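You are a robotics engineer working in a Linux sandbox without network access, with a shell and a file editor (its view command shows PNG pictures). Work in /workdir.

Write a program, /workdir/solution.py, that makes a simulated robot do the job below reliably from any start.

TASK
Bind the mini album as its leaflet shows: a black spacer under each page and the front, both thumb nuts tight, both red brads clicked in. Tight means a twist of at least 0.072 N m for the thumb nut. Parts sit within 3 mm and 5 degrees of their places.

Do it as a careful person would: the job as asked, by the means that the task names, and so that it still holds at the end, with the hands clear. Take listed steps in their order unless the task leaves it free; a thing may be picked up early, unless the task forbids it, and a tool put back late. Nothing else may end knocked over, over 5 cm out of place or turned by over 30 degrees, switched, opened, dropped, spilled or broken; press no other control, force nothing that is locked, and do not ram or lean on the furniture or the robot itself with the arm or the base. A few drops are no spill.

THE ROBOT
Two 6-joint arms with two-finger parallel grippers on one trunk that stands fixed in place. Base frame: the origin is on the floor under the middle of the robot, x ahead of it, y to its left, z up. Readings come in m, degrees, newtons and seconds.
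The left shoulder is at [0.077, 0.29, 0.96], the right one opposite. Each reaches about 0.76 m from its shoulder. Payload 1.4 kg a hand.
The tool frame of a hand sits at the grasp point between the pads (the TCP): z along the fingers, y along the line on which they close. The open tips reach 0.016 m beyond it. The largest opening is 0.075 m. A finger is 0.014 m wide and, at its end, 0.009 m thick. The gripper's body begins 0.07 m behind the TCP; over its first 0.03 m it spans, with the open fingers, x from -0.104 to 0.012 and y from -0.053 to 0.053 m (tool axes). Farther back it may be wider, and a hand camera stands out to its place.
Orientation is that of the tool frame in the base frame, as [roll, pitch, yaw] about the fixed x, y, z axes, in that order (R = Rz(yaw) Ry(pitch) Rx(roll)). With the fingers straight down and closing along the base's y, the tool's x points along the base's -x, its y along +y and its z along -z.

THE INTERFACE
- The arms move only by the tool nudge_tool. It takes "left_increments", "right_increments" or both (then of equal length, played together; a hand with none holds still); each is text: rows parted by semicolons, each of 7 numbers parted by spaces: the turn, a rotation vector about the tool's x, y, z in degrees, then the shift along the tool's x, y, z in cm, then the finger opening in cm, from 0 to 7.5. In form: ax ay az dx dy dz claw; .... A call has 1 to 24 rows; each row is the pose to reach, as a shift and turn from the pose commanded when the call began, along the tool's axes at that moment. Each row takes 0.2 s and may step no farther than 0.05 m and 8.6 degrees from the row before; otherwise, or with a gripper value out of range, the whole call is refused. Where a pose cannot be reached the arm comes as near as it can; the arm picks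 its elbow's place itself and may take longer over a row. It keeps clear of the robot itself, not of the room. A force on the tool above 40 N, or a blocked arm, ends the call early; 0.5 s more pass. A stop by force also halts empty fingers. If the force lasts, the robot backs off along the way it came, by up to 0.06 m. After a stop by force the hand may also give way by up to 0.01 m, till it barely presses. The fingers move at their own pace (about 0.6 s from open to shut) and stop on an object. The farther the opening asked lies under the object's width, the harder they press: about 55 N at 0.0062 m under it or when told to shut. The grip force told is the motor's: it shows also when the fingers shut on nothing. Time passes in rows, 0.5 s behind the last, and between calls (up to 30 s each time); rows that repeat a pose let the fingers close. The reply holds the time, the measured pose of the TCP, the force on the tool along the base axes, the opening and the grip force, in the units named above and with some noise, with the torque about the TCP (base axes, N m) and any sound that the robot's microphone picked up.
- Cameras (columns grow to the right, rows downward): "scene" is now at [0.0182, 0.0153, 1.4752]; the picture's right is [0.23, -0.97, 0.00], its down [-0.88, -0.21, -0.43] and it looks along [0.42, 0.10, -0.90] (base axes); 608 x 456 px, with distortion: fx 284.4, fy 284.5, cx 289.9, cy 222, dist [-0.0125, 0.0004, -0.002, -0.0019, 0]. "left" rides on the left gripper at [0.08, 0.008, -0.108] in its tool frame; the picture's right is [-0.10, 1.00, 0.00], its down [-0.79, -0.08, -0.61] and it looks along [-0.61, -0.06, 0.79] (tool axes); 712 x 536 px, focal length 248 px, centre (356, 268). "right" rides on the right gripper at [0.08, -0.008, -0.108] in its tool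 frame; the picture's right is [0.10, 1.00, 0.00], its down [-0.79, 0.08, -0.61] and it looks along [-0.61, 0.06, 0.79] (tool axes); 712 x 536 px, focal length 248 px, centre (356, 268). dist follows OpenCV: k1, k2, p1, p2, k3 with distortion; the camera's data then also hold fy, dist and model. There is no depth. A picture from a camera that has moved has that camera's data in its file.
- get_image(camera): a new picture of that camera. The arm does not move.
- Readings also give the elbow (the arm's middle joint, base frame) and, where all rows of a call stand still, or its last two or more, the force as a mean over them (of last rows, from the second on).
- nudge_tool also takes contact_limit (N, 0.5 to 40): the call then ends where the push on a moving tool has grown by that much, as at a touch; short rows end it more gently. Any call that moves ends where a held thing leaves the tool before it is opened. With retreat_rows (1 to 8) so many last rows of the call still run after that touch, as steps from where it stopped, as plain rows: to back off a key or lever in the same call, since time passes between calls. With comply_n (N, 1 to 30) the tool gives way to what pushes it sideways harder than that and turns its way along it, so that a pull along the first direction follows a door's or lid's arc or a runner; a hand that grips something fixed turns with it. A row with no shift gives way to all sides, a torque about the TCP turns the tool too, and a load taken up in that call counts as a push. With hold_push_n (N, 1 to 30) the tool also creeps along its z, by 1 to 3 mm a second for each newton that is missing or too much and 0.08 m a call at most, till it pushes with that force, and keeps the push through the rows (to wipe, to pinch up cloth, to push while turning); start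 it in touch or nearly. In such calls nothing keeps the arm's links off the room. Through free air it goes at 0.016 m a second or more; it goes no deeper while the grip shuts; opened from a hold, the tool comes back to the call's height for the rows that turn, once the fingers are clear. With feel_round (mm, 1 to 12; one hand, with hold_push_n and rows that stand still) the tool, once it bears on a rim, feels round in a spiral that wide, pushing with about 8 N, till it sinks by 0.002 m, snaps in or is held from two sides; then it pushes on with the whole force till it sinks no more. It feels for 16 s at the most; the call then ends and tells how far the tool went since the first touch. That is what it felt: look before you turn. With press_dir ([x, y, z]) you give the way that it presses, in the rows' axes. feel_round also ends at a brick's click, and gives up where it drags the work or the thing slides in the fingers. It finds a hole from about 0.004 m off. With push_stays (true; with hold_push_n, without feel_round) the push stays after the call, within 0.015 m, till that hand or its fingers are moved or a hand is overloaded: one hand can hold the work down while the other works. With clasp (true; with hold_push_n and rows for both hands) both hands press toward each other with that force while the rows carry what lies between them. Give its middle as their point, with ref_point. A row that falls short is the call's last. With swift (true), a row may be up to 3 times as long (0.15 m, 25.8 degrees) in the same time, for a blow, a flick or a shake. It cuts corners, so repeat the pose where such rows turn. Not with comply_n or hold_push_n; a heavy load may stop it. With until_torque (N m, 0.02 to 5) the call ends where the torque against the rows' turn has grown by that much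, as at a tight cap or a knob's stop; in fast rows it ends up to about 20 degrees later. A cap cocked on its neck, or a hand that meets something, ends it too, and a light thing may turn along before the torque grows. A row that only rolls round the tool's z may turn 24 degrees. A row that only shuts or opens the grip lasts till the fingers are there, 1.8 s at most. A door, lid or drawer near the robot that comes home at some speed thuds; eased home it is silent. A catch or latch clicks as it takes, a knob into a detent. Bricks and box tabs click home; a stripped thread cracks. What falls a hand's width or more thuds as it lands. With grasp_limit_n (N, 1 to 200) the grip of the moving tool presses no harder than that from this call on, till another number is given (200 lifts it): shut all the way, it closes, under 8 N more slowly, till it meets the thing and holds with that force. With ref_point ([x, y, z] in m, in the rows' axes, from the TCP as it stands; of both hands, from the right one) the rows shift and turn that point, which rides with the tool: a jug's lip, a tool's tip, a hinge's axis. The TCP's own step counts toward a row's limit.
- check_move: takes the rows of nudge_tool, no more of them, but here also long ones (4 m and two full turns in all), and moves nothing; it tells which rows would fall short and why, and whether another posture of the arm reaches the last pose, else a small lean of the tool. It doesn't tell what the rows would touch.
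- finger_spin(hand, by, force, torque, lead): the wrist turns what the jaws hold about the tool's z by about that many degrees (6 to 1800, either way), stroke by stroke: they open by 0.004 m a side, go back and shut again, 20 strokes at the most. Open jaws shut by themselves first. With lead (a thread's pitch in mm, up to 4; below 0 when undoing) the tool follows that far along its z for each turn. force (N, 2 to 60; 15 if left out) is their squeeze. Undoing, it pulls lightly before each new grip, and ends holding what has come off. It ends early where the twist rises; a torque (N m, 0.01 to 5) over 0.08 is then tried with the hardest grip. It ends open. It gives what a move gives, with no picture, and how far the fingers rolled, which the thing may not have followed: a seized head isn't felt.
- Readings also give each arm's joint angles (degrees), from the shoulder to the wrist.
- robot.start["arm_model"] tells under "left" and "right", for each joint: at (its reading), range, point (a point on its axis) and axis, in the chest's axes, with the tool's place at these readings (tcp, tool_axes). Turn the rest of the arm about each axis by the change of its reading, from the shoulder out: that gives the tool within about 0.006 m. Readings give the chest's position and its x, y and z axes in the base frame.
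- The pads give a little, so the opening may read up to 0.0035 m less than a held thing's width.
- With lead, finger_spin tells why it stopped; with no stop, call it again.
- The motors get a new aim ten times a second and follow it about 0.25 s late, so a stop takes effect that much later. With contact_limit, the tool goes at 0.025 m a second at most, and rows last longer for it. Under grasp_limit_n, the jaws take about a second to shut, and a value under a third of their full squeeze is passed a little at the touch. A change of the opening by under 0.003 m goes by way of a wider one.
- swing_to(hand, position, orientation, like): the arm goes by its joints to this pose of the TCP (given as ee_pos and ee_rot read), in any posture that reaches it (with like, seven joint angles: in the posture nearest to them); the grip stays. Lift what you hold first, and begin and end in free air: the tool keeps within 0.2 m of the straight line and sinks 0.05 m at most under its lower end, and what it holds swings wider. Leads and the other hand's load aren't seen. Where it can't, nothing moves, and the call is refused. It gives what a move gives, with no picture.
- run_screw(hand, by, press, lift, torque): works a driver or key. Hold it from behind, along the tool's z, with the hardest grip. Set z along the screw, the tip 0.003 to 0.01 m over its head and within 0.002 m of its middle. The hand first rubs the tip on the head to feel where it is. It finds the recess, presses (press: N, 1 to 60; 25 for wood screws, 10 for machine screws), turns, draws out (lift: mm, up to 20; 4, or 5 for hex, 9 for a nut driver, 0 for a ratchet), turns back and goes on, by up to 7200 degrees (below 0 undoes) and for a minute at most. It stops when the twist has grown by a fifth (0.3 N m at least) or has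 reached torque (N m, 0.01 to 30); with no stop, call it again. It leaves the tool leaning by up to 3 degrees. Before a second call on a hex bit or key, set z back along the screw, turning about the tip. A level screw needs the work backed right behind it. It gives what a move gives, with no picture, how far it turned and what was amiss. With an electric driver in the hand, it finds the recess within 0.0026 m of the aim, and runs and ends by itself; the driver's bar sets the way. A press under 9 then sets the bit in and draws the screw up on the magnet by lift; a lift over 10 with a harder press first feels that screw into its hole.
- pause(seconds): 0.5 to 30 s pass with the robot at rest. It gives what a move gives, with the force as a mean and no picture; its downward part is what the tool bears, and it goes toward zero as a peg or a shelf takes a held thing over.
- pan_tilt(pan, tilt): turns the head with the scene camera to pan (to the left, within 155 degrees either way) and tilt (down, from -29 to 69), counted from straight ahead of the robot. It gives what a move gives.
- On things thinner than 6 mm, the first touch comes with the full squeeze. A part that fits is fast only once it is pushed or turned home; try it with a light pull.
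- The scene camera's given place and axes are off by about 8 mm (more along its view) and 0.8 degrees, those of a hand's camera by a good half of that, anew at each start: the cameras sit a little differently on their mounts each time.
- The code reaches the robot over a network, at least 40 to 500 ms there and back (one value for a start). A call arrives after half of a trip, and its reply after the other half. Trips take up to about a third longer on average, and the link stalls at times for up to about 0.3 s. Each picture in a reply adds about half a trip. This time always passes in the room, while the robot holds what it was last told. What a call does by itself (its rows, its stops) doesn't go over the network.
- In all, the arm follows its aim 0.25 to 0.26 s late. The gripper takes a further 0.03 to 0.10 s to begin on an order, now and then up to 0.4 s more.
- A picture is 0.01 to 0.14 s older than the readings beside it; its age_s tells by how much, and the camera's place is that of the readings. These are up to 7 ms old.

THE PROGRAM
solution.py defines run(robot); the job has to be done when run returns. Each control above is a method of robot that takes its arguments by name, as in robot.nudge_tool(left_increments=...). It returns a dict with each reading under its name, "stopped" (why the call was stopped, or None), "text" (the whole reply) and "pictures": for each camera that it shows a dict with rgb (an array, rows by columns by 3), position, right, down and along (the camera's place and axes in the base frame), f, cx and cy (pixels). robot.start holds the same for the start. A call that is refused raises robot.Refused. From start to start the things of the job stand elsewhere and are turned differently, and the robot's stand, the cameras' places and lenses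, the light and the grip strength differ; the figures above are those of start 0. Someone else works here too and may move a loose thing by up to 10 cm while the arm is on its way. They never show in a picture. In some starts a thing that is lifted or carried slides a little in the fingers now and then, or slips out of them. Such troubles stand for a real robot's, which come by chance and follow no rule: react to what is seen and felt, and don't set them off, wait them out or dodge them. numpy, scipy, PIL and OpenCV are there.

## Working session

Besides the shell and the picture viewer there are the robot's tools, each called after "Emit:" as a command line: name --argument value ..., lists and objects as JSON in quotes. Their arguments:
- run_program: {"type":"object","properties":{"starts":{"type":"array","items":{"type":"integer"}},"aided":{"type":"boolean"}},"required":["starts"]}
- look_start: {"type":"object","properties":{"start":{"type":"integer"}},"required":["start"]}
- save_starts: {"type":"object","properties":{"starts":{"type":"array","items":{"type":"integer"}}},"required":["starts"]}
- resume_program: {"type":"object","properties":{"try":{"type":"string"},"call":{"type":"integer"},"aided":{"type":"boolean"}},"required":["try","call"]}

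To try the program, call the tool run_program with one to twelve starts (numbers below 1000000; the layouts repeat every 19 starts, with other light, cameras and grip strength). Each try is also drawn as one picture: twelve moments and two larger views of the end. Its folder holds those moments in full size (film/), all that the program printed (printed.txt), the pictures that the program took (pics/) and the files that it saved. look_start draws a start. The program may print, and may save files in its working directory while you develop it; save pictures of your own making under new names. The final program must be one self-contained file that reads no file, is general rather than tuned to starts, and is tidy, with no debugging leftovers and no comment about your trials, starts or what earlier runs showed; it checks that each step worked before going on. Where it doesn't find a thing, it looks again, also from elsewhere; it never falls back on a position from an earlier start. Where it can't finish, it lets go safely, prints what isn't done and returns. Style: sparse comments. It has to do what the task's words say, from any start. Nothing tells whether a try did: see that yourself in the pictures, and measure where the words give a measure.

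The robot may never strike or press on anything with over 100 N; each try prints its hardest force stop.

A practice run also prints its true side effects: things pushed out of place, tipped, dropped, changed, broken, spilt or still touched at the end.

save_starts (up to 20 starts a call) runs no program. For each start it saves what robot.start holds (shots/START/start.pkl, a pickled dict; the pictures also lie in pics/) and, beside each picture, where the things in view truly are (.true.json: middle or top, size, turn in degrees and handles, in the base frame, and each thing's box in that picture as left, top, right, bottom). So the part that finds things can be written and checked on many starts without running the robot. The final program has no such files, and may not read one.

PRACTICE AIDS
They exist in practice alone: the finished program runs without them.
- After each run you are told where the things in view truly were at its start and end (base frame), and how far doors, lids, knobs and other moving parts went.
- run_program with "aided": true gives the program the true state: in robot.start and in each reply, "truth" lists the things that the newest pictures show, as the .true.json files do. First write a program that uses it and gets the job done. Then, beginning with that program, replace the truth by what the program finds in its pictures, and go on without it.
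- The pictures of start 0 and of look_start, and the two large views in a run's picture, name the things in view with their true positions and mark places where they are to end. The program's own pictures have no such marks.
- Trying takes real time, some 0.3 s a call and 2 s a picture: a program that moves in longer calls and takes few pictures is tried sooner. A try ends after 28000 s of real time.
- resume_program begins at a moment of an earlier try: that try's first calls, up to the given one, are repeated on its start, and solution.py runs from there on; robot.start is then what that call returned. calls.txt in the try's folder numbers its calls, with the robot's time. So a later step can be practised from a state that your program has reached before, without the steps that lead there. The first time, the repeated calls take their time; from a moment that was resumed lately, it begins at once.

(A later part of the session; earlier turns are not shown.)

```bash
cd /workdir && cat src/c_motion.py; cat src/a_geom.py
```

```text
# ---------------------------------------------------------------- the arms

JOINTS = [0, 1, 3, 4, 5, 6]
OPEN = .075
FRICTION = np.array([.17, .5, .24, .15, .24, .27]) * DEG     # how far each joint trails its aim
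CREEP = np.array([.2, .19, .3, .3, .28, .35]) * DEG         # the travel over which that builds up
STIFFNESS = np.array([80, 80, 80, 10, 10, 10])              # N m per radian
PLAY = .14 * DEG                                            # how far the first link trails its motor
PLATE_EDGE, PLATE_TOP = .171, -.105                         # the mounting plate, in the chest's frame
CAMERA_BOX = np.array(box(62, 98, -26, 26, -126, -90)) * MM
# Errors of an arm's readings: joint zeros, sag, place of the base, seat of the gripper, and a passing rest.
PASSING = spread(.8, .8, .35, .2)
ERRORS = np.r_[[2 * DEG] * 9, [12 * MM] * 3, spread(1.5, 1.5, .6, .6), PASSING]


def slack_after(slack, change):
    """The joints' friction (-1 to 1) after a further turn."""
    way = np.sign(change)
    return way + (slack - way) * np.exp(-abs(change) / CREEP)


def motors_for(goal, link, motor):
    """The motors' angles that bring the links to `goal`, in spite of the first joint's play."""
    turn = goal[0] - link[0]
    return np.r_[goal[0] + PLAY * np.sign(turn) if abs(turn) > .035 * DEG else motor[0], goal[1:]]


@lru_cache(maxsize=None)
def hand_points(width):
    """Points all over the hand and its camera, in the tool frame."""
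    half = width / 2 / MM + 29
    solids = [s.points for s in gripper_model(width)] + [CAMERA_BOX, np.array(box(-72, 0, -half, half, -60, -29)) * MM]
    return np.vstack([(t * p[:, None] + (1 - t) * p).reshape(-1, 3) for p in solids for t in (.17, .33, .5)])


class Arm:
    """One arm with its camera. It learns its own errors, so that poses here are true ones."""

    def __init__(self, robot, side):
        self.robot, self.side = robot, side
        start = robot.start
        model = start['arm_model'][side]
        self.chest = pose(start['chest position'], Rotation.from_matrix(np.array(start['chest axes']).T).as_rotvec())
        axes = np.array(model['axis'], float)[JOINTS] @ self.chest[:3, :3].T
        self.axes = axes / norm(axes, axis=1)[:, None]
        self.points = apply(self.chest, np.array(model['point'])[JOINTS])
        self.screws = np.zeros((6, 4, 4))
        self.screws[:, :3, :3] = np.cross(np.eye(3), self.axes[:, None])
        self.screws[:, :3, 3] = np.cross(self.points, self.axes)
        self.zero = np.radians(model['at'])[JOINTS]
        self.low, self.high = np.radians(model['range'])[JOINTS].T
        self.home = self.chest @ pose(model['tcp'], Rotation.from_matrix(np.array(model['tool_axes']).T).as_rotvec())
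        self.errors, self.doubt = np.zeros(len(ERRORS)), np.diag(ERRORS ** 2)
        self.q, self.read = self.zero, self.home
        self.slack, self.lag, self.load = np.zeros(6), 0.0, np.zeros(6)
        self.claw = OPEN
        self.calibrated = self.parked = self.clicked = False
        self.held = None
        self.sense(start)
        self.mount = inv(self.read) @ camera_of(start['pictures'][side])

    def chain(self, q):
        """The tool's pose at joint angles q, and its Jacobian."""
        angles = (q - self.zero)[:, None, None]
        frames = np.eye(4) + np.sin(angles) * self.screws + (1 - np.cos(angles)) * self.screws @ self.screws
        for k in range(1, 6):
            frames[k] = frames[k - 1] @ frames[k]
        T = frames[5] @ self.home
        axes = (frames[:, :3, :3] @ self.axes[..., None])[..., 0].T
        arms = T[:3, 3:] - (frames[:, :3, :3] @ self.points[..., None])[..., 0].T - frames[:, :3, 3].T
        return T, np.vstack([axes[[1, 2, 0]] * arms[[2, 0, 1]] - axes[[2, 0, 1]] * arms[[1, 2, 0]], axes])

    def nominal(self, q):
        return self.chain(q)[0]

    def actual(self, q, errors=None):
        e = self.errors if errors is None else errors
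        q = q + e[:6]
        q[1:4] += e[6:9] * self.chain(q)[1][2, 1:4]
        T = self.nominal(q) @ pose(e[12:15], e[15:18])
        T[:3, :3] = pose(turn=e[21:24])[:3, :3] @ T[:3, :3]
        return moved(T, e[9:12] + e[18:21])

    def link(self):
        return self.q - np.eye(6)[0] * PLAY * self.lag

    def tool(self):
        return self.actual(self.link())

    def solve(self, target, seed=None, model=None):
        """Joint angles for a pose of the tool, or None if it is out of reach."""
        model = model or self.actual
        q = self.guess(target) if seed is None else seed
        for _ in range(16):
            T = model(q)
            miss = np.r_[target[:3, 3] - T[:3, 3], turn_of(target @ T.T)]
            if norm(miss) < 3e-5:
                return q
            J = self.chain(q)[1]
            step = np.linalg.solve(J.T @ J + 1e-6 * np.eye(6), J.T @ miss)
            q = np.clip(q + step * min(1, .5 / abs(step).max()), self.low, self.high)
        return None

    def bearing(self, T):
        return np.arctan2(*(T[1::-1, 3] - self.points[0, 1::-1]))

    def guess(self, target):
        def bearings(T):
            return self.bearing(T), wrap(np.arctan2(-T[0, 1], T[1, 1]) - self.bearing(T))

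        q = np.array([0, 45, 85, 45, 90, 0]) * DEG
        change = np.subtract(bearings(target), bearings(self.nominal(q)))
        q[[0, 5]] += wrap(change) * np.sign(self.axes[[0, 5], 2])
        return np.clip(q, self.low, self.high)

    def ease(self, target, width=OPEN):
        """How far (in degrees) a pose keeps from the joints' limits; negative if it cannot be taken."""
        q = self.solve(target)
        if q is None:
            return -1.0
        for T in (moved(target, -self.errors[9:12]), self.nominal(q)):
            x, _, z = apply(inv(self.chest) @ T, hand_points(width)).T
            if np.maximum(x - PLATE_EDGE, z - PLATE_TOP).min() < 8 * MM:
                return -1.0
        room = np.minimum(q - self.low, self.high - q) / DEG
        return min(room.min(), (self.high[2] - q[2]) / DEG, q[2] / DEG - 12)

    def sense(self, reply):
        turn = Rotation.from_euler('xyz', reply[self.side + '_ee_rot'], degrees=True).as_rotvec()
        read = pose(reply[self.side + '_ee_pos'], turn)
        q = np.radians(reply[self.side + '_joint angles'])[JOINTS]
        finer = self.solve(read, q, self.nominal)
        q = q if finer is None or abs(finer - q).max() > .5 * DEG else finer
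        way = twist(inv(self.read) @ read)
        self.forget(np.exp(-norm(way[:3]) / .08 - norm(way[3:]) / .5))
        self.lag = np.clip(self.lag + (q[0] - self.q[0]) / PLAY, -1, 1)
        self.slack = slack_after(self.slack, q - self.q)
        self.q, self.read, self.reply = q, read, reply
        self.width = reply[self.side + '_gripper_width']
        for word in re.findall('snap|click|pop', ' '.join(re.findall('heard:.*', reply['text']))):
            self.clicked = word != 'pop'

    def forget(self, keep):
        fade = np.r_[np.ones(18), np.full(6, keep)]
        fresh = np.r_[np.full(6, (.05 * DEG) ** 2 * (1 - keep)), np.zeros(12), PASSING ** 2 * (1.03 - keep ** 2)]
        self.errors = self.errors * fade
        self.doubt = self.doubt * np.outer(fade, fade) + np.diag(fresh)

    def send(self, rows, **options):
        """Plays poses given in the tool's frame; tells whether the twist that was asked for ended them."""
        text = ';'.join(' '.join('%.4f' % v for v in (*turn_of(T) / DEG, *T[:3, 3] * 100, self.claw * 100)) for T in rows)
        try:
            self.sense(self.robot.nudge_tool(**{self.side + '_increments': text}, **options))
        except self.robot.Refused as refusal:
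            raise Trouble('a move was refused: %s' % refusal)
        stop = self.reply['stopped']
        if stop:
            self.load = np.zeros(6)
            if 'until_torque' not in options or not any(word in stop for word in ('torque', 'twist')):
                raise Trouble('the %s arm was stopped: %s' % (self.side, stop))
        return bool(stop)

    def command(self):
        """The joints' present aim, from which the next rows count; under load it lies beyond what the tool touches."""
        return self.q + self.slack * FRICTION + self.load

    def bearing_down(self, q, force):
        """How far the joints' aim has to lie beyond q for a downward push."""
        return -force * self.chain(q)[1][2] / STIFFNESS

    def step(self, goal, pace):
        """One call toward the link angles `goal`, on a straight line, making up for friction and play."""
        change = goal - self.link()
        goal = motors_for(goal, self.link(), self.q)
        begin = self.command()
        aim = goal + slack_after(self.slack, goal - self.q) * FRICTION
        if norm(self.chain(self.q)[1][:3] @ change) < 2 * MM:
            aim -= .2 * (aim - begin + self.load)
        first, last = self.nominal(begin), self.nominal(aim)
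        way = [self.nominal(begin + t * (aim - begin)) for t in np.linspace(0, 1, 9)]
        angle = max(norm(turn_of(inv(a) @ b)) for a, b in zip(way, way[1:])) * 8
        count = int(np.ceil(max(norm((last - first)[:3, 3]) / pace, angle / (7 * DEG), 1e-3)))
        speeds = np.r_[.5, np.ones(count - 1), .35, .15] if count > 1 or norm((last - first)[:3, 3]) > 3 * MM else np.ones(1)
        rows = []
        for t in (np.cumsum(speeds) / speeds.sum())[:24]:
            T = self.nominal(begin + t * (aim - begin))
            T[:3, 3] = first[:3, 3] + t * (last - first)[:3, 3]
            rows.append(inv(first) @ T)
        self.load = np.zeros(6)
        self.send(rows)

    def miss(self, target):
        off = twist(inv(target) @ self.tool())
        return max(norm(off[:3]), norm(off[3:]) * .05)

    def angles(self, target, seed=None):
        goal = self.solve(target, seed)
        if goal is None:
            raise Trouble('a pose is out of reach')
        return goal

    def go(self, target, within=4 * MM, pace=35 * MM, tries=5, until=None):
        goal, short = self.angles(target), np.zeros(6)
        for _ in range(tries):
            self.step(goal, pace)
            push = self.reply[self.side + '_wrist_force'][2]
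            if push > 5.5:
                self.load = self.bearing_down(self.q, push)
            if push > 5.5 or (until() if until else self.miss(target) < within):
                break
            if 'out of reach' in self.reply['text'] and self.miss(target) > 4 * MM:
                raise Trouble('the %s arm falls short of a pose' % self.side)
            before, short = short, goal - self.link()
            first, second = (self.chain(self.q)[1][:3] @ np.c_[before, short]).T
            if norm(first) < 30 * MM and first @ second > (4 * MM) ** 2:
                self.load = before + short
                break

    def play(self, path, forces=0.0, **options):
        """Follows poses, one a row, bearing down with the given forces."""
        first = self.nominal(self.command())
        link, motor, slack = self.link(), self.q, self.slack
        rows = []
        for k, (target, force) in enumerate(zip(path, np.broadcast_to(forces, len(path))), 1):
            link, before = self.angles(target, link), link
            motor, before = motors_for(link, before, motor), motor
            slack = slack_after(slack, motor - before)
            aim = motor + slack * FRICTION + self.bearing_down(motor, force) + max(1 - k / 3, 0) * self.load
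            rows.append(inv(first) @ self.nominal(aim))
        if self.send(rows, **options):
            return True
        self.load = aim - self.q - self.slack * FRICTION
        return False

    def press(self, target, force, rows=8):
        self.play(between(self.tool(), target, rows), np.linspace(0, force, rows))

    def feel(self, contact, sway, force, phase):
        """Sinks to the pose where what is held catches, and bears down more and more while it sways two ways."""
        path = between(self.tool(), above(contact, 2.5 * MM), 3)
        for k in range(1, 22):
            swing = np.sin(phase + 2 * np.pi * k / np.array([5, 14])) @ sway * min(1, k / 2, (21 - k) / 2)
            path.append(above(moved(contact, swing), 2.5 * MM * max(1 - k / 6, 0)))
        self.play(path, force * np.clip((np.arange(24) - 8) / 14, 0, 1))

    def relax(self):
        if norm(self.chain(self.q)[1][:3] @ self.load) > MM:
            self.step(self.link(), 8 * MM)

    def rise(self, height):
        """Straight up to a height, as far as the arm reaches."""
        gap = height - self.tool()[2, 3]
        while gap > 3 * MM and self.solve(moved(self.tool(), (0, 0, gap))) is None:
            gap -= 5 * MM
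        if gap > 3 * MM:
            self.go(moved(self.tool(), (0, 0, gap)), tries=1, pace=20 * MM)

    def grip(self, width, force=None):
        self.claw = float(np.clip(width, 0, OPEN))
        aim = self.command()
        self.send([np.eye(4)] * 2, **({'grasp_limit_n': force} if force else {}))
        self.load += aim - self.command()

    def look(self, table):
        tool = self.tool()
        view = View(self.robot.get_image(camera=self.side)['pictures'][self.side], tool @ self.mount)
        view.link = self.link()
        view.hide(gripper_model(self.width), tool)
        return view.balance(np.r_[tool[:2, 3], table], .15)

    def learn(self, view, found, known):
        """A thing known to be at `known` was found elsewhere: that is the arm's own error (a Kalman step)."""
        relative = inv(view.camera) @ found.T
        noise = 5 * inv(found.info + np.diag(spread(50, 50, 30, 30) ** -2)) + np.diag(spread(.15, .25, .1, .05) ** 2)

        def offset(errors):
            return twist(inv(known) @ self.actual(view.link, errors) @ self.mount @ relative)

        errors = self.errors
        for again in range(3):
            here = offset(errors)
            H = np.stack([offset(errors + d) - here for d in np.eye(len(errors)) * 1e-5], 1) / 1e-5
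            news = here + H @ (self.errors - errors)
            surprise = news @ np.linalg.solve(H @ self.doubt @ H.T + noise, news)
            if surprise > 25 and not again:
                self.doubt[18:, 18:] += np.diag(PASSING ** 2) * surprise / 12
            gain = self.doubt @ H.T @ inv(H @ self.doubt @ H.T + noise)
            errors = self.errors - gain @ news
        self.errors, self.doubt = errors, self.doubt - gain @ H @ self.doubt
        view.camera = self.actual(view.link) @ self.mount

    def seat_camera(self, views):
        """Finds the camera's true seat on the hand from the open fingers, which stand out in the mean of the views."""
        mean = View(dict(views[0].picture, rgb=np.mean([v.raw for v in views], axis=0)), self.mount)
        fingers = placed(gripper_model(OPEN), inv(self.mount))
        found = fit(mean, fingers, self.mount, spread(5, 5, .4, .4), (14, 12, 10, 7, 5, 3, 2, 1.5))
        if found.score < .7:
            return False
        self.mount = self.mount @ inv(found.T) @ self.mount
        return True
"""Binds the mini album: spacers, pages and front onto the posts, then the thumb nuts and the brads."""
import re
from collections import namedtuple
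from functools import lru_cache

import cv2
import numpy as np
from scipy.ndimage import uniform_filter1d
from scipy.spatial.transform import Rotation

MM = 1e-3
DEG = np.pi / 180
norm = np.linalg.norm
inv = np.linalg.inv
ALL_ROUND = np.arange(0, 360, 6) * DEG


class Trouble(Exception):
    """A step did not work out."""


# ---------------------------------------------------------------- poses (4 x 4)

def pose(p=(0, 0, 0), turn=(0, 0, 0)):
    T = np.eye(4)
    T[:3, :3] = cv2.Rodrigues(np.asarray(turn, float))[0]
    T[:3, 3] = p
    return T


def level(p, yaw):
    return pose(p, (0, 0, yaw))


def apply(T, points):
    return np.asarray(points, float) @ T[:3, :3].T + T[:3, 3]


def turn_of(T):
    sine = np.array([T[2, 1] - T[1, 2], T[0, 2] - T[2, 0], T[1, 0] - T[0, 1]]) / 2
    cosine = (T[0, 0] + T[1, 1] + T[2, 2] - 1) / 2
    if cosine < -.9:
        return Rotation.from_matrix(T[:3, :3]).as_rotvec()
    return sine / np.sinc(np.arctan2(norm(sine), cosine) / np.pi)


def twist(T):
    return np.r_[T[:3, 3], turn_of(T)]


def yaw_of(T):
    return np.arctan2(T[1, 0], T[0, 0])


def lean_of(T):
    return np.arccos(np.clip(T[2, 2], -1, 1))


def wrap(angle):
    return (angle + np.pi) % (2 * np.pi) - np.pi


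def moved(T, shift):
    T = T.copy()
    T[:3, 3] += shift
    return T


def above(T, height):
    return moved(T, (0, 0, height))


def apart(A, B):
    return norm((A - B)[:2, 3])


def between(A, B, count):
    """Even steps from A up to B."""
    way = twist(inv(A) @ B)
    return [A @ pose(t * way[:3], t * way[3:]) for t in np.arange(1, count + 1) / count]


def hand_pose(p, heading, tilt=0.0):
    """Fingers down and leaning toward the heading, with the camera behind them."""
    return level(p, heading) @ pose(turn=(0, np.pi - tilt, 0))


def spread(xy, z, lean, yaw):
    return np.array([xy * MM, xy * MM, z * MM, lean * DEG, lean * DEG, yaw * DEG])
```

```bash
cd /workdir && cat src/d_task.py
```

```text
# ---------------------------------------------------------------- the job

PAGES = ('blue', 'red', 'cream', 'green')       # the leaflet's order, from the back up
HALF_TURN = level((0, 0, 0), np.pi)
BITE = 4.5 * MM                                 # how far the fingertips reach below a sheet's top face
SHOULDER = 8.7 * MM                             # where a post widens, from its tip
GOOD = .72                                      # share of an outline that has to be found
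REACH = 103 * DEG                               # how far the wrist rolls either way on a nut


def lowest(hand):
    return apply(hand, np.array(box(-6, 6, 0, 0, TIP, TIP)) * MM)[:, 2].min()


def grip_pose(ahead, heading, tilt, height):
    """The hand in a thing's frame, its fingertips so far ahead of the middle and reaching down to a height."""
    hand = hand_pose((0, 0, 0), heading, tilt)
    tips = apply(hand, (0, 0, TIP * MM))
    return moved(hand, (ahead * np.cos(heading) - tips[0], ahead * np.sin(heading) - tips[1], height - lowest(hand)))


class Part:
    def __init__(self, name, shapes, width, height):
        self.name, self.shapes, self.width = name, shapes, width * MM
        self.height = height * MM               # of its frame over the table, as it is laid out
        self.opening = min(self.width + 18 * MM, OPEN)
        self.T = None
        self.barred, self.refuted = [], []


class Sheet(Part):
    """A flat part that goes on the posts."""

    def __init__(self, name, shapes, width, thickness):
        super().__init__(name, shapes, width, 13 + thickness)
        self.thickness = thickness * MM
        self.strip = name == 'spacer'
        self.holes = np.array([(s * HOLE_X, 0 if self.strip else HOLE_Y, -thickness) for s in (-1, 1)]) * MM

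    def grips(self, _):
        """Ways to hold it clear of the rails it lies on, each with its cost."""
        for heading in (0, np.pi):
            for tilt in (15, 20, 25, 30, 35) if self.strip else (-15, -10, 0, 10, 15, 20, 25, 30):
                for offset in (0,) if self.strip else (0, -12, 12, -48, 48):
                    cost = abs(tilt - 10) * .4 + abs(offset) * .4 + 8 * (offset > 20)
                    yield cost, grip_pose(offset * MM, heading, tilt * DEG, -BITE)


class Knob(Part):
    """A nut or a brad; its frame is in the middle of the face that it stands on."""

    def __init__(self, name, shapes, width, height, place, clear):
        super().__init__(name, shapes, width, height)
        self.place, self.clear = np.array(place) * MM, clear * MM
        self.doubt, self.upright, self.started = None, False, False

    def put(self, T, across, up):
        self.T, self.doubt = level(T[:3, 3], 0), np.diag([across, across, up]) ** 2

    def grips(self, bearing):
        for tilt in (0,) if self.upright else (0, 15, 20, 25, 30, 35, 40, 44, 47, 50, 52):
            for aside in (REACH / DEG - 4,) if self.upright else (0, -20, 20):
                ahead = 3 * MM if tilt else 0
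                yield tilt * .5 + abs(aside) * .1, grip_pose(ahead, bearing + aside * DEG, tilt * DEG, self.clear)


class Job:
    def __init__(self, robot):
        self.robot = robot
        self.arms = [Arm(robot, 'right'), Arm(robot, 'left')]
        self.album = self.table = self.block = None
        self.height = 0.0
        self.todo, self.done, self.vacant = [], [], []
        for name in PAGES + ('front',):
            shapes, thickness = (front_model(), COVER) if name == 'front' else (page_model(name), CARD)
            self.todo += [Sheet('spacer', spacer_model(), 16, STRIP), Sheet(name, shapes, 2 * HALF_WIDTH, thickness)]
        self.todo += [Knob('nut', nut_model(), 18, 0, (s * HOLE_X, HOLE_Y), 3) for s in (-1, 1)]
        self.todo += [Knob('brad', brad_model(), 14.4, BLOCK, (s * BRAD_X, BRAD_Y), 1.5) for s in (-1, 1)]

    def left(self, name):
        return [part for part in self.todo if part.name == name]

    def seat(self, part):
        """A part's place on the album as it now stands."""
        if isinstance(part, Knob):
            return pose((*part.place, self.height))
        return pose((0, HOLE_Y * MM - part.holes[0, 1], self.height + part.thickness))

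    def album_model(self):
        sheets = [part for part in self.done if isinstance(part, Sheet)]
        knobs = [part for part in self.done if isinstance(part, Knob)]
        model = back_model()
        for sheet in sheets:
            model += placed(sheet.shapes if sheet in sheets[-2:] else sheet.shapes[:1], sheet.seat, .5)
        capped = sum(part.name == 'nut' and (part in knobs or part.started) for part in self.done + self.todo)
        model += posts(self.height / MM)[capped:]
        return model + [s for knob in knobs for s in placed(knob.shapes, knob.seat, .5)]

    # ------------------------------------------------------------ getting about

    def travel(self, arm, target):
        safe = self.album[2, 3] + (68 + 12 * (self.height > 28 * MM)) * MM
        if apart(arm.tool(), target) > 30 * MM or norm(turn_of(inv(arm.tool()) @ target)) > 15 * DEG:
            arm.rise(safe)
            high = above(target, max(safe - target[2, 3], 0))
            arm.go(target if arm.solve(high) is None else high, 12 * MM)
        if arm.miss(target) > 4 * MM:
            arm.go(target)

    def hover(self, arm, spot, heading, tilt):
        """Takes up a viewpoint, or the nearest one that the arm reaches."""
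        inward = np.r_[arm.points[0, :2] - spot[:2], 0]
        poses = (hand_pose(spot + share * inward, heading, tilt) for share in np.arange(0, .4, .03))
        target = next((T for T in poses if arm.ease(T) > 3), None)
        if target is not None:
            self.travel(arm, target)
        return arm.look(self.table)

    def park(self, arm):
        if not arm.parked:
            if self.album is not None:
                arm.rise(self.album[2, 3] + 110 * MM)
            aside = arm.chest @ hand_pose((.25, .37 if arm.side == 'left' else -.37, .04), 0)
            arm.go(arm.actual(arm.solve(aside, model=arm.nominal)), 20 * MM)
            arm.parked = True

    def use(self, arm):
        for other in self.arms:
            if other is not arm:
                self.park(other)
        arm.parked = False

    def plan(self, part, start, goals):
        """The cheapest way to carry a part from start to one of the goals: cost, arm, grip and goal."""
        def ease(T):
            return min(arm.ease(above(T @ grip, h), part.opening) for h in (0, 55 * MM))

        best = None
        options = [(cost + 6 * arm.parked, arm, grip) for arm in self.arms for cost, grip in part.grips(arm.bearing(start))]
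        for cost, arm, grip in sorted(options, key=lambda option: option[0]):
            if best and cost + 4 > best[0]:
                break
            first = ease(start)
            if first < 3 or any(arm is other and np.allclose(start @ grip, T, atol=.03) for other, T in part.barred):
                continue
            for goal in goals:
                room = min(first, ease(goal))
                if room > 3 and (best is None or cost + 200 / room < best[0]):
                    best = cost + 200 / room, arm, grip, goal
        return best

    # ------------------------------------------------------------ finding things

    def overview(self):
        for arm in self.arms:
            self.park(arm)
        picture = self.robot.get_image(camera='scene')['pictures']['scene']
        view = View(picture, camera_of(picture))
        view.hide([shape(box(0, PLATE_EDGE / MM, -400, 400, PLATE_TOP / MM, PLATE_TOP / MM), 'black')], self.arms[0].chest, 3)
        for arm in self.arms:
            view.hide([shape(box(-110, 110, -70, 70, -250, 20), 'black')], arm.tool())
        return view

    def find_album(self):
        middle = self.arms[0].chest[:3, 3] + (.42, 0, -.2)
        for pan in (None, 0, -25, 25):
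            if pan is not None:
                self.robot.pan_tilt(pan=pan, tilt=62)
            view = self.overview().balance(middle, .25)
            starts = [search(view, back_model(), middle + (0, 0, z), .22, ALL_ROUND[::2], step=3 * MM)[0][1] for z in (-.04, 0, .04)]
            found = best_of(fit(view, back_model(), T @ flip, spread(15, 30, .3, 5), (5, 4, 3, 3, 2, 1.5))
                            for T in starts for flip in (np.eye(4), HALF_TURN))
            if found.score > .5:
                self.album = level(found.T[:3, 3], yaw_of(found.T))
                self.table = self.album[2, 3] - HOLDER_DEPTH * MM
                view.balance(self.album[:3, 3], .25)
                for name in ('front',) + PAGES + ('spacer', 'brad', 'nut'):
                    self.survey(view, name, self.album[:2, 3], .45, .05)
                return
        raise Trouble('the album is not in view')

    def survey(self, view, name, middle, radius, least):
        """Looks for the missing parts of a name in a view."""
        missing = [part for part in self.left(name) if part.T is None]
        if not missing:
            return
        view.hide(self.album_model(), self.album)
        for part in self.todo:
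            if part.T is not None and not part.name == name == 'brad':
                view.hide(part.shapes[:1], part.T)
        shapes, count = (block_model(len(self.left(name))), 1) if name == 'brad' else (missing[0].shapes, len(missing))
        places = spot(view, shapes, np.r_[middle, self.table + missing[0].height], radius, count + 3)
        places = [(merit * .4 ** sum(apart(T, R) < 35 * MM for R in missing[0].refuted), T) for merit, T in places]
        places = sorted(places, key=lambda place: -place[0])[:count]
        places = [T for merit, T in places if merit > max(least, .55 * places[0][0])]
        if name == 'brad' and places:
            self.set_block(places[0], 8 * MM)
        for part, T in zip(missing * (name != 'brad'), sorted(places, key=lambda T: -T[0, 3])):
            if isinstance(part, Knob):
                part.put(T, 10 * MM, 3 * MM)
            else:
                part.T = level(T[:3, 3], yaw_of(T))

    def set_block(self, T, doubt):
        """Places the brads' block, and with it the brads: the nearer one first."""
        self.block = level(T[:3, 3], yaw_of(T))
        brads = self.left('brad')
        places = [self.block @ pose((x * MM, 0, 0)) for x in (-BLOCK_X, BLOCK_X)[:len(brads)]]
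        for brad, place in zip(brads, sorted(places, key=lambda T: norm(T[:2, 3] - self.arms[0].points[0, :2]))):
            brad.put(place, doubt, doubt / 2)

    def scan(self, part, middle, radius):
        """Looks for a missing part round a place, with the camera of the nearer hand."""
        arm = min(self.arms, key=lambda arm: norm(middle - arm.points[0, :2]))
        self.use(arm)
        arm.claw = OPEN
        bearing = arm.bearing(level((*middle, 0), 0))
        place = np.r_[middle - .09 * np.array([np.cos(bearing), np.sin(bearing)]), self.table + .16]
        self.survey(self.hover(arm, place, bearing, 25 * DEG), part.name, middle, radius, .15)

    def find(self, part):
        """Looks for a missing part where it was, on its way to the album, and then all over the table."""
        album = self.album[:2, 3]
        for middle in np.linspace(part.refuted[-1][:2, 3], album, 3) if part.refuted else ():
            if part.T is None:
                self.scan(part, middle, .14)
        if part.T is None and len(part.refuted) < 4:
            self.survey(self.overview().balance(self.album[:3, 3], .25), part.name, album, .42, .05)
        for shift in ((.2, -.1), (0, -.2), (.1, .1), (-.1, .15), (-.05, .28), (-.13, -.1)):
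            if part.T is None:
                self.scan(part, album + shift, .16)

    def lose(self, part):
        part.refuted.append(part.T)
        part.T = None

    # ------------------------------------------------------------ measuring

    def calibrate(self, arm):
        """Views of the album from several sides tell the arm's errors."""
        def match(view, flip, shift):
            found = measure(view, self.album_model(), moved(self.album @ flip, shift), 50 * MM)
            for lift in (18, -18, 36, -36):
                if found.score < GOOD + .1:
                    guess = moved(self.album @ flip, shift + (0, 0, lift * MM))
                    found = best_of([found, measure(view, self.album_model(), guess, 50 * MM)])
            return found

        self.use(arm)
        arm.claw = OPEN
        bearing = arm.bearing(self.album)
        views = []
        for ahead, aside, height, turn, tilt in ((0, 0, 120, 0, 0), (-20, 40, 90, 75, 15), (60, 0, 95, 0, 25),
                                                 (-20, -40, 90, -75, 15), (-40, 0, 85, 0, 0)):
            place = apply(level(self.album[:3, 3], bearing), np.array([ahead, aside, height]) * MM)
            views.append(self.hover(arm, place, bearing + turn * DEG, tilt * DEG))
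        flips = (np.eye(4),) if any(a.calibrated for a in self.arms) else (np.eye(4), HALF_TURN)
        first = best_of(match(views[0], flip, np.zeros(3)) for flip in flips)
        shift = (first.T - self.album)[:3, 3] * (first.score > GOOD)
        if first.score > GOOD + .15:
            flips = [flip for flip in flips if abs(wrap(yaw_of(first.T) - yaw_of(self.album @ flip))) < 90 * DEG]
        trials = [[match(view, flip, shift) for view in views] for flip in flips]
        side = int(np.argmax([sum(f.score for f in fits) for fits in trials]))
        good = [(view, found) for view, found in zip(views, trials[side]) if found.score > GOOD]
        if len(good) < 3 or not arm.seat_camera(views):
            return
        self.album = self.album @ flips[side]
        for view, found in good:
            arm.forget(0)
            arm.learn(view, found, self.album)
        arm.calibrated = True

    def sight_album(self, arm, view):
        found = measure(view, self.album_model(), self.album)
        if found.score < GOOD and found.seen > 250:
            found = best_of([found, measure(view, self.album_model(), self.album, 15 * MM, 4)])
        good = found.score > GOOD - .1 and (found.seen > 250 or norm((found.T - self.album)[:3, 3]) < 4 * MM)
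        if good:
            arm.learn(view, found, self.album)
        return good

    def recognise(self, view, shapes, guess, tries):
        """The true pose of a long part near the guess, sought within growing radii, turns and other heights."""
        for radius, turn, lift in tries:
            flips = (np.eye(4), HALF_TURN) if radius else (np.eye(4),)
            found = best_of(measure(view, shapes, above(guess @ flip, lift * MM), radius * MM, turn) for flip in flips)
            if found.score > GOOD and found.seen > 80 and agreement(view, shapes, found.T) > .6:
                return found.T
        return None

    def sight(self, arm, sheet, tries):
        view = arm.look(self.table)
        if self.height and apart(sheet.T, self.album) > 70 * MM:
            view.hide(self.album_model(), self.album)
        found = self.recognise(view, sheet.shapes, sheet.T, tries)
        if found is not None:
            flipped = sheet.strip and abs(wrap(yaw_of(found) - yaw_of(sheet.T))) > 90 * DEG
            sheet.T = found @ HALF_TURN if flipped else found
        return found is not None

    def sight_held(self, arm, part):
        """Measures how the part sits in the fingers, and gives the view with the part masked."""
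        view = arm.look(self.table)
        if abs(arm.width - part.width) > 5 * MM:
            raise Trouble('the %s is not in the fingers' % part.name)
        guess = arm.tool() @ arm.held
        if isinstance(part, Knob):
            sunk, _ = lock_on(view, part.shapes, guess, upward(-7 * MM, 3 * MM))
            found = fit(view, part.shapes, sunk, spread(.1, 1, .3, .1), (3, 2, 1.5))
            slip = found.T[2, 3] - guess[2, 3]
            if abs(slip) > MM:
                arm.held = inv(arm.tool()) @ above(guess, slip)
        else:
            found = measure(view, part.shapes, guess)
            for x, angle in ((0, 6), (0, -6), (6, 0), (-6, 0), (0, 14), (0, -14), (12, 0), (-12, 0)):
                if found.score < GOOD + .05:
                    found = best_of([found, measure(view, part.shapes, guess @ pose((x * MM, 0, 0), (0, angle * DEG, 0)))])
            if found.score < GOOD - .1:
                raise Trouble('the %s is not seen in the fingers' % part.name)
            arm.held = inv(arm.tool()) @ found.T
        view.hide(part.shapes, found.T)
        return view

    def check(self, arm, part):
        return self.sight_album(arm, self.sight_held(arm, part))

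    # ------------------------------------------------------------ handling

    def reach(self, arm, target, across, below, over):
        def there():
            off = (arm.tool() - target)[:3, 3]
            return norm(off[:2]) < across and -below < off[2] < over

        arm.go(target, tries=8, until=there)
        arm.relax()

    def seize(self, arm, part):
        before = arm.tool()
        arm.grip(0, 50)
        if abs(arm.width - part.width) > 4 * MM or abs((arm.tool() - before)[2, 3]) > 1.5 * MM:
            arm.grip(part.opening)
            return False
        arm.held = inv(arm.tool()) @ part.T
        arm.held[1, 3] = 0
        return True

    def lift(self, arm):
        arm.go(above(arm.tool(), 12 * MM), tries=1, pace=8 * MM)

    def let_go(self, arm, part):
        if part.name != 'nut' or not part.started:
            arm.relax()
        arm.grip(part.width + 9 * MM)
        arm.held = None
        arm.go(above(arm.tool(), 25 * MM), tries=1, pace=12 * MM)

    def lay_down(self, arm, part, goal):
        self.travel(arm, above(goal @ inv(arm.held), 12 * MM))
        self.sight_held(arm, part)
        self.reach(arm, goal @ inv(arm.held), 2 * MM, 2 * MM, MM)
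        self.let_go(arm, part)
        part.T = goal

    def feel(self, arm, contact, attempt, swing, force):
        """One try at feeling a thing in; each attempt sways in another way."""
        sway = self.album[:3, :2].T[::1 if attempt % 2 else -1] * swing * (1, .7, 1.25)[attempt % 3]
        arm.feel(contact, sway, force, attempt * np.array([2.4, 3.9]))

    # ------------------------------------------------------------ the sheets

    def take(self, arm, sheet, grip):
        """Picks a sheet up; False if it does not lie as it was thought to."""
        self.use(arm)
        arm.claw = sheet.opening
        self.travel(arm, above(sheet.T @ grip, 45 * MM))
        before = sheet.T
        if not self.sight(arm, sheet, ((22, 12, 0), (22, 12, -14), (130, 90, 0), (130, 90, -14))):
            self.lose(sheet)
            return False
        if apart(before, sheet.T) > 30 * MM or abs(wrap(yaw_of(before) - yaw_of(sheet.T))) > 15 * DEG:
            return False
        arm.go(above(sheet.T @ grip, 14 * MM), 2 * MM, tries=2)
        before = sheet.T
        if not self.sight(arm, sheet, ((0, 0, 0), (12, 8, 0))) or apart(before, sheet.T) > 8 * MM:
            return False
        if sheet.T[2, 3] < self.table + 8 * MM:
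            self.reach(arm, above(sheet.T @ grip, BITE), 2.5 * MM, 2 * MM, 2 * MM)
            arm.press(above(sheet.T @ grip, BITE - sheet.thickness), 1.5)
        else:
            self.reach(arm, sheet.T @ grip, 2.5 * MM, 2 * MM, .8 * MM)
        return self.seize(arm, sheet)

    def hole_offsets(self, arm, sheet):
        """From the posts' tips to the underside of the holes."""
        holes = apply(inv(self.album) @ arm.tool() @ arm.held, sheet.holes)
        return holes[np.argsort(holes[:, 0])] - np.array([(s * HOLE_X, HOLE_Y, POST) for s in (-1, 1)]) * MM

    def thread(self, arm, sheet, goal):
        """Lowers a sheet over the posts' tips, past their shoulders and down to the stack."""
        def hand(depth, aside=0.0):
            return moved(goal, self.album[:3, :3] @ (0, aside, POST * MM - self.height - depth)) @ inv(arm.held)

        if apart(sheet.T, goal) > 4 * MM:
            self.travel(arm, hand(-14 * MM, (-12 if sheet.strip else -22) * MM))
            self.check(arm, sheet)
            arm.go(hand(-4 * MM), tries=1, pace=15 * MM)
        self.check(arm, sheet)
        floor = self.album[2, 3] + self.height + (PANEL * MM if sheet.strip else 0) + 1.2 * MM
        trim = np.zeros(3)
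        for attempt in range(30):
            off = self.hole_offsets(arm, sheet)
            depth, astray = -off[:, 2].mean(), norm(off[:, :2], axis=1).max() > 4.5 * MM
            bottom = min(POST * MM - self.height, lowest(hand(0)) - floor)
            if astray and off[:, 2].min() < MM:
                arm.go(above(arm.tool(), 5 * MM - off[:, 2].min()), tries=1, pace=8 * MM)
            elif depth < .8 * MM:
                trim -= .4 * self.album[:3, :2] @ off[:, :2].mean(0) * (attempt > 0 and depth > -3 * MM)
                self.feel(arm, moved(hand(-MM), np.clip(trim, -2 * MM, 2 * MM)), attempt, 2.5 * MM, 2.2)
            elif depth < min(SHOULDER + 1.6 * MM, bottom):
                self.feel(arm, hand(np.clip(depth, 4.5 * MM, SHOULDER)), attempt, 2.5 * MM, 2.2)
            elif depth < bottom - 2.5 * MM:
                arm.press(hand(bottom), .3 * (attempt > 6), 10)
            else:
                return self.let_go(arm, sheet)
            self.check(arm, sheet)
        raise Trouble('the %s does not go down the posts' % sheet.name)

    def seated(self, arm, sheet, goal):
        """Sees whether a sheet that was let go lies in its place."""
        view = arm.look(self.table)
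        found = fit(view, sheet.shapes, goal, spread(1, 3, 2, .5), (8, 6, 4, 3, 2, 1.5))
        for lift, angle in ((6, 0), (4, 5), (4, -5), (14, 0), (POST - SHOULDER / MM - self.height / MM, 0)):
            if found.score < GOOD + .1:
                guess = above(goal, lift * MM) @ pose(turn=(0, angle * DEG, 0))
                other = fit(view, sheet.shapes, guess, spread(1, 5, 3, .5), (8, 6, 4, 3, 2, 1.5))
                found = other if other.score > found.score + .08 else found
        relative = inv(view.camera) @ found.T
        view.hide(sheet.shapes, found.T)
        self.sight_album(arm, view)
        sheet.T = view.camera @ relative
        gap = apply(inv(goal) @ sheet.T, sheet.holes)[:, 2].max() + sheet.thickness
        return found.score < GOOD or gap < (2 if sheet.name == 'front' else 4.5) * MM

    def bind(self, sheet):
        seat = self.album @ self.seat(sheet)
        goals = [seat, seat @ HALF_TURN] if sheet.strip else [seat]
        hanging = apart(sheet.T, seat) < 4 * MM
        if hanging:
            goals = [min(goals, key=lambda T: abs(wrap(yaw_of(T) - yaw_of(sheet.T))))]
        way = self.plan(sheet, sheet.T, goals)
        direct = way is not None
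        if not direct or way[0] > 50:
            stops = [T @ flip for T in self.vacant if .05 < apart(T, sheet.T) < .15 for flip in (np.eye(4), HALF_TURN)]
            onward = [self.plan(sheet, T, goals) for T in stops]
            detour = self.plan(sheet, sheet.T, [T for T, then in zip(stops, onward) if then and then[0] < 50])
            if detour:
                way, direct = detour, False
        if way is None:
            self.lose(sheet)
            raise Trouble('the %s lies out of reach' % sheet.name)
        _, arm, grip, goal = way
        try:
            if not self.take(arm, sheet, grip):
                return False
        except Trouble:
            sheet.barred.append((arm, sheet.T @ grip))
            raise
        if not hanging:
            self.lift(arm)
        if not direct:
            self.lay_down(arm, sheet, goal)
            return False
        if not sheet.strip and not hanging:
            self.vacant.append(sheet.T)
        self.thread(arm, sheet, goal)
        return self.seated(arm, sheet, goal)
```

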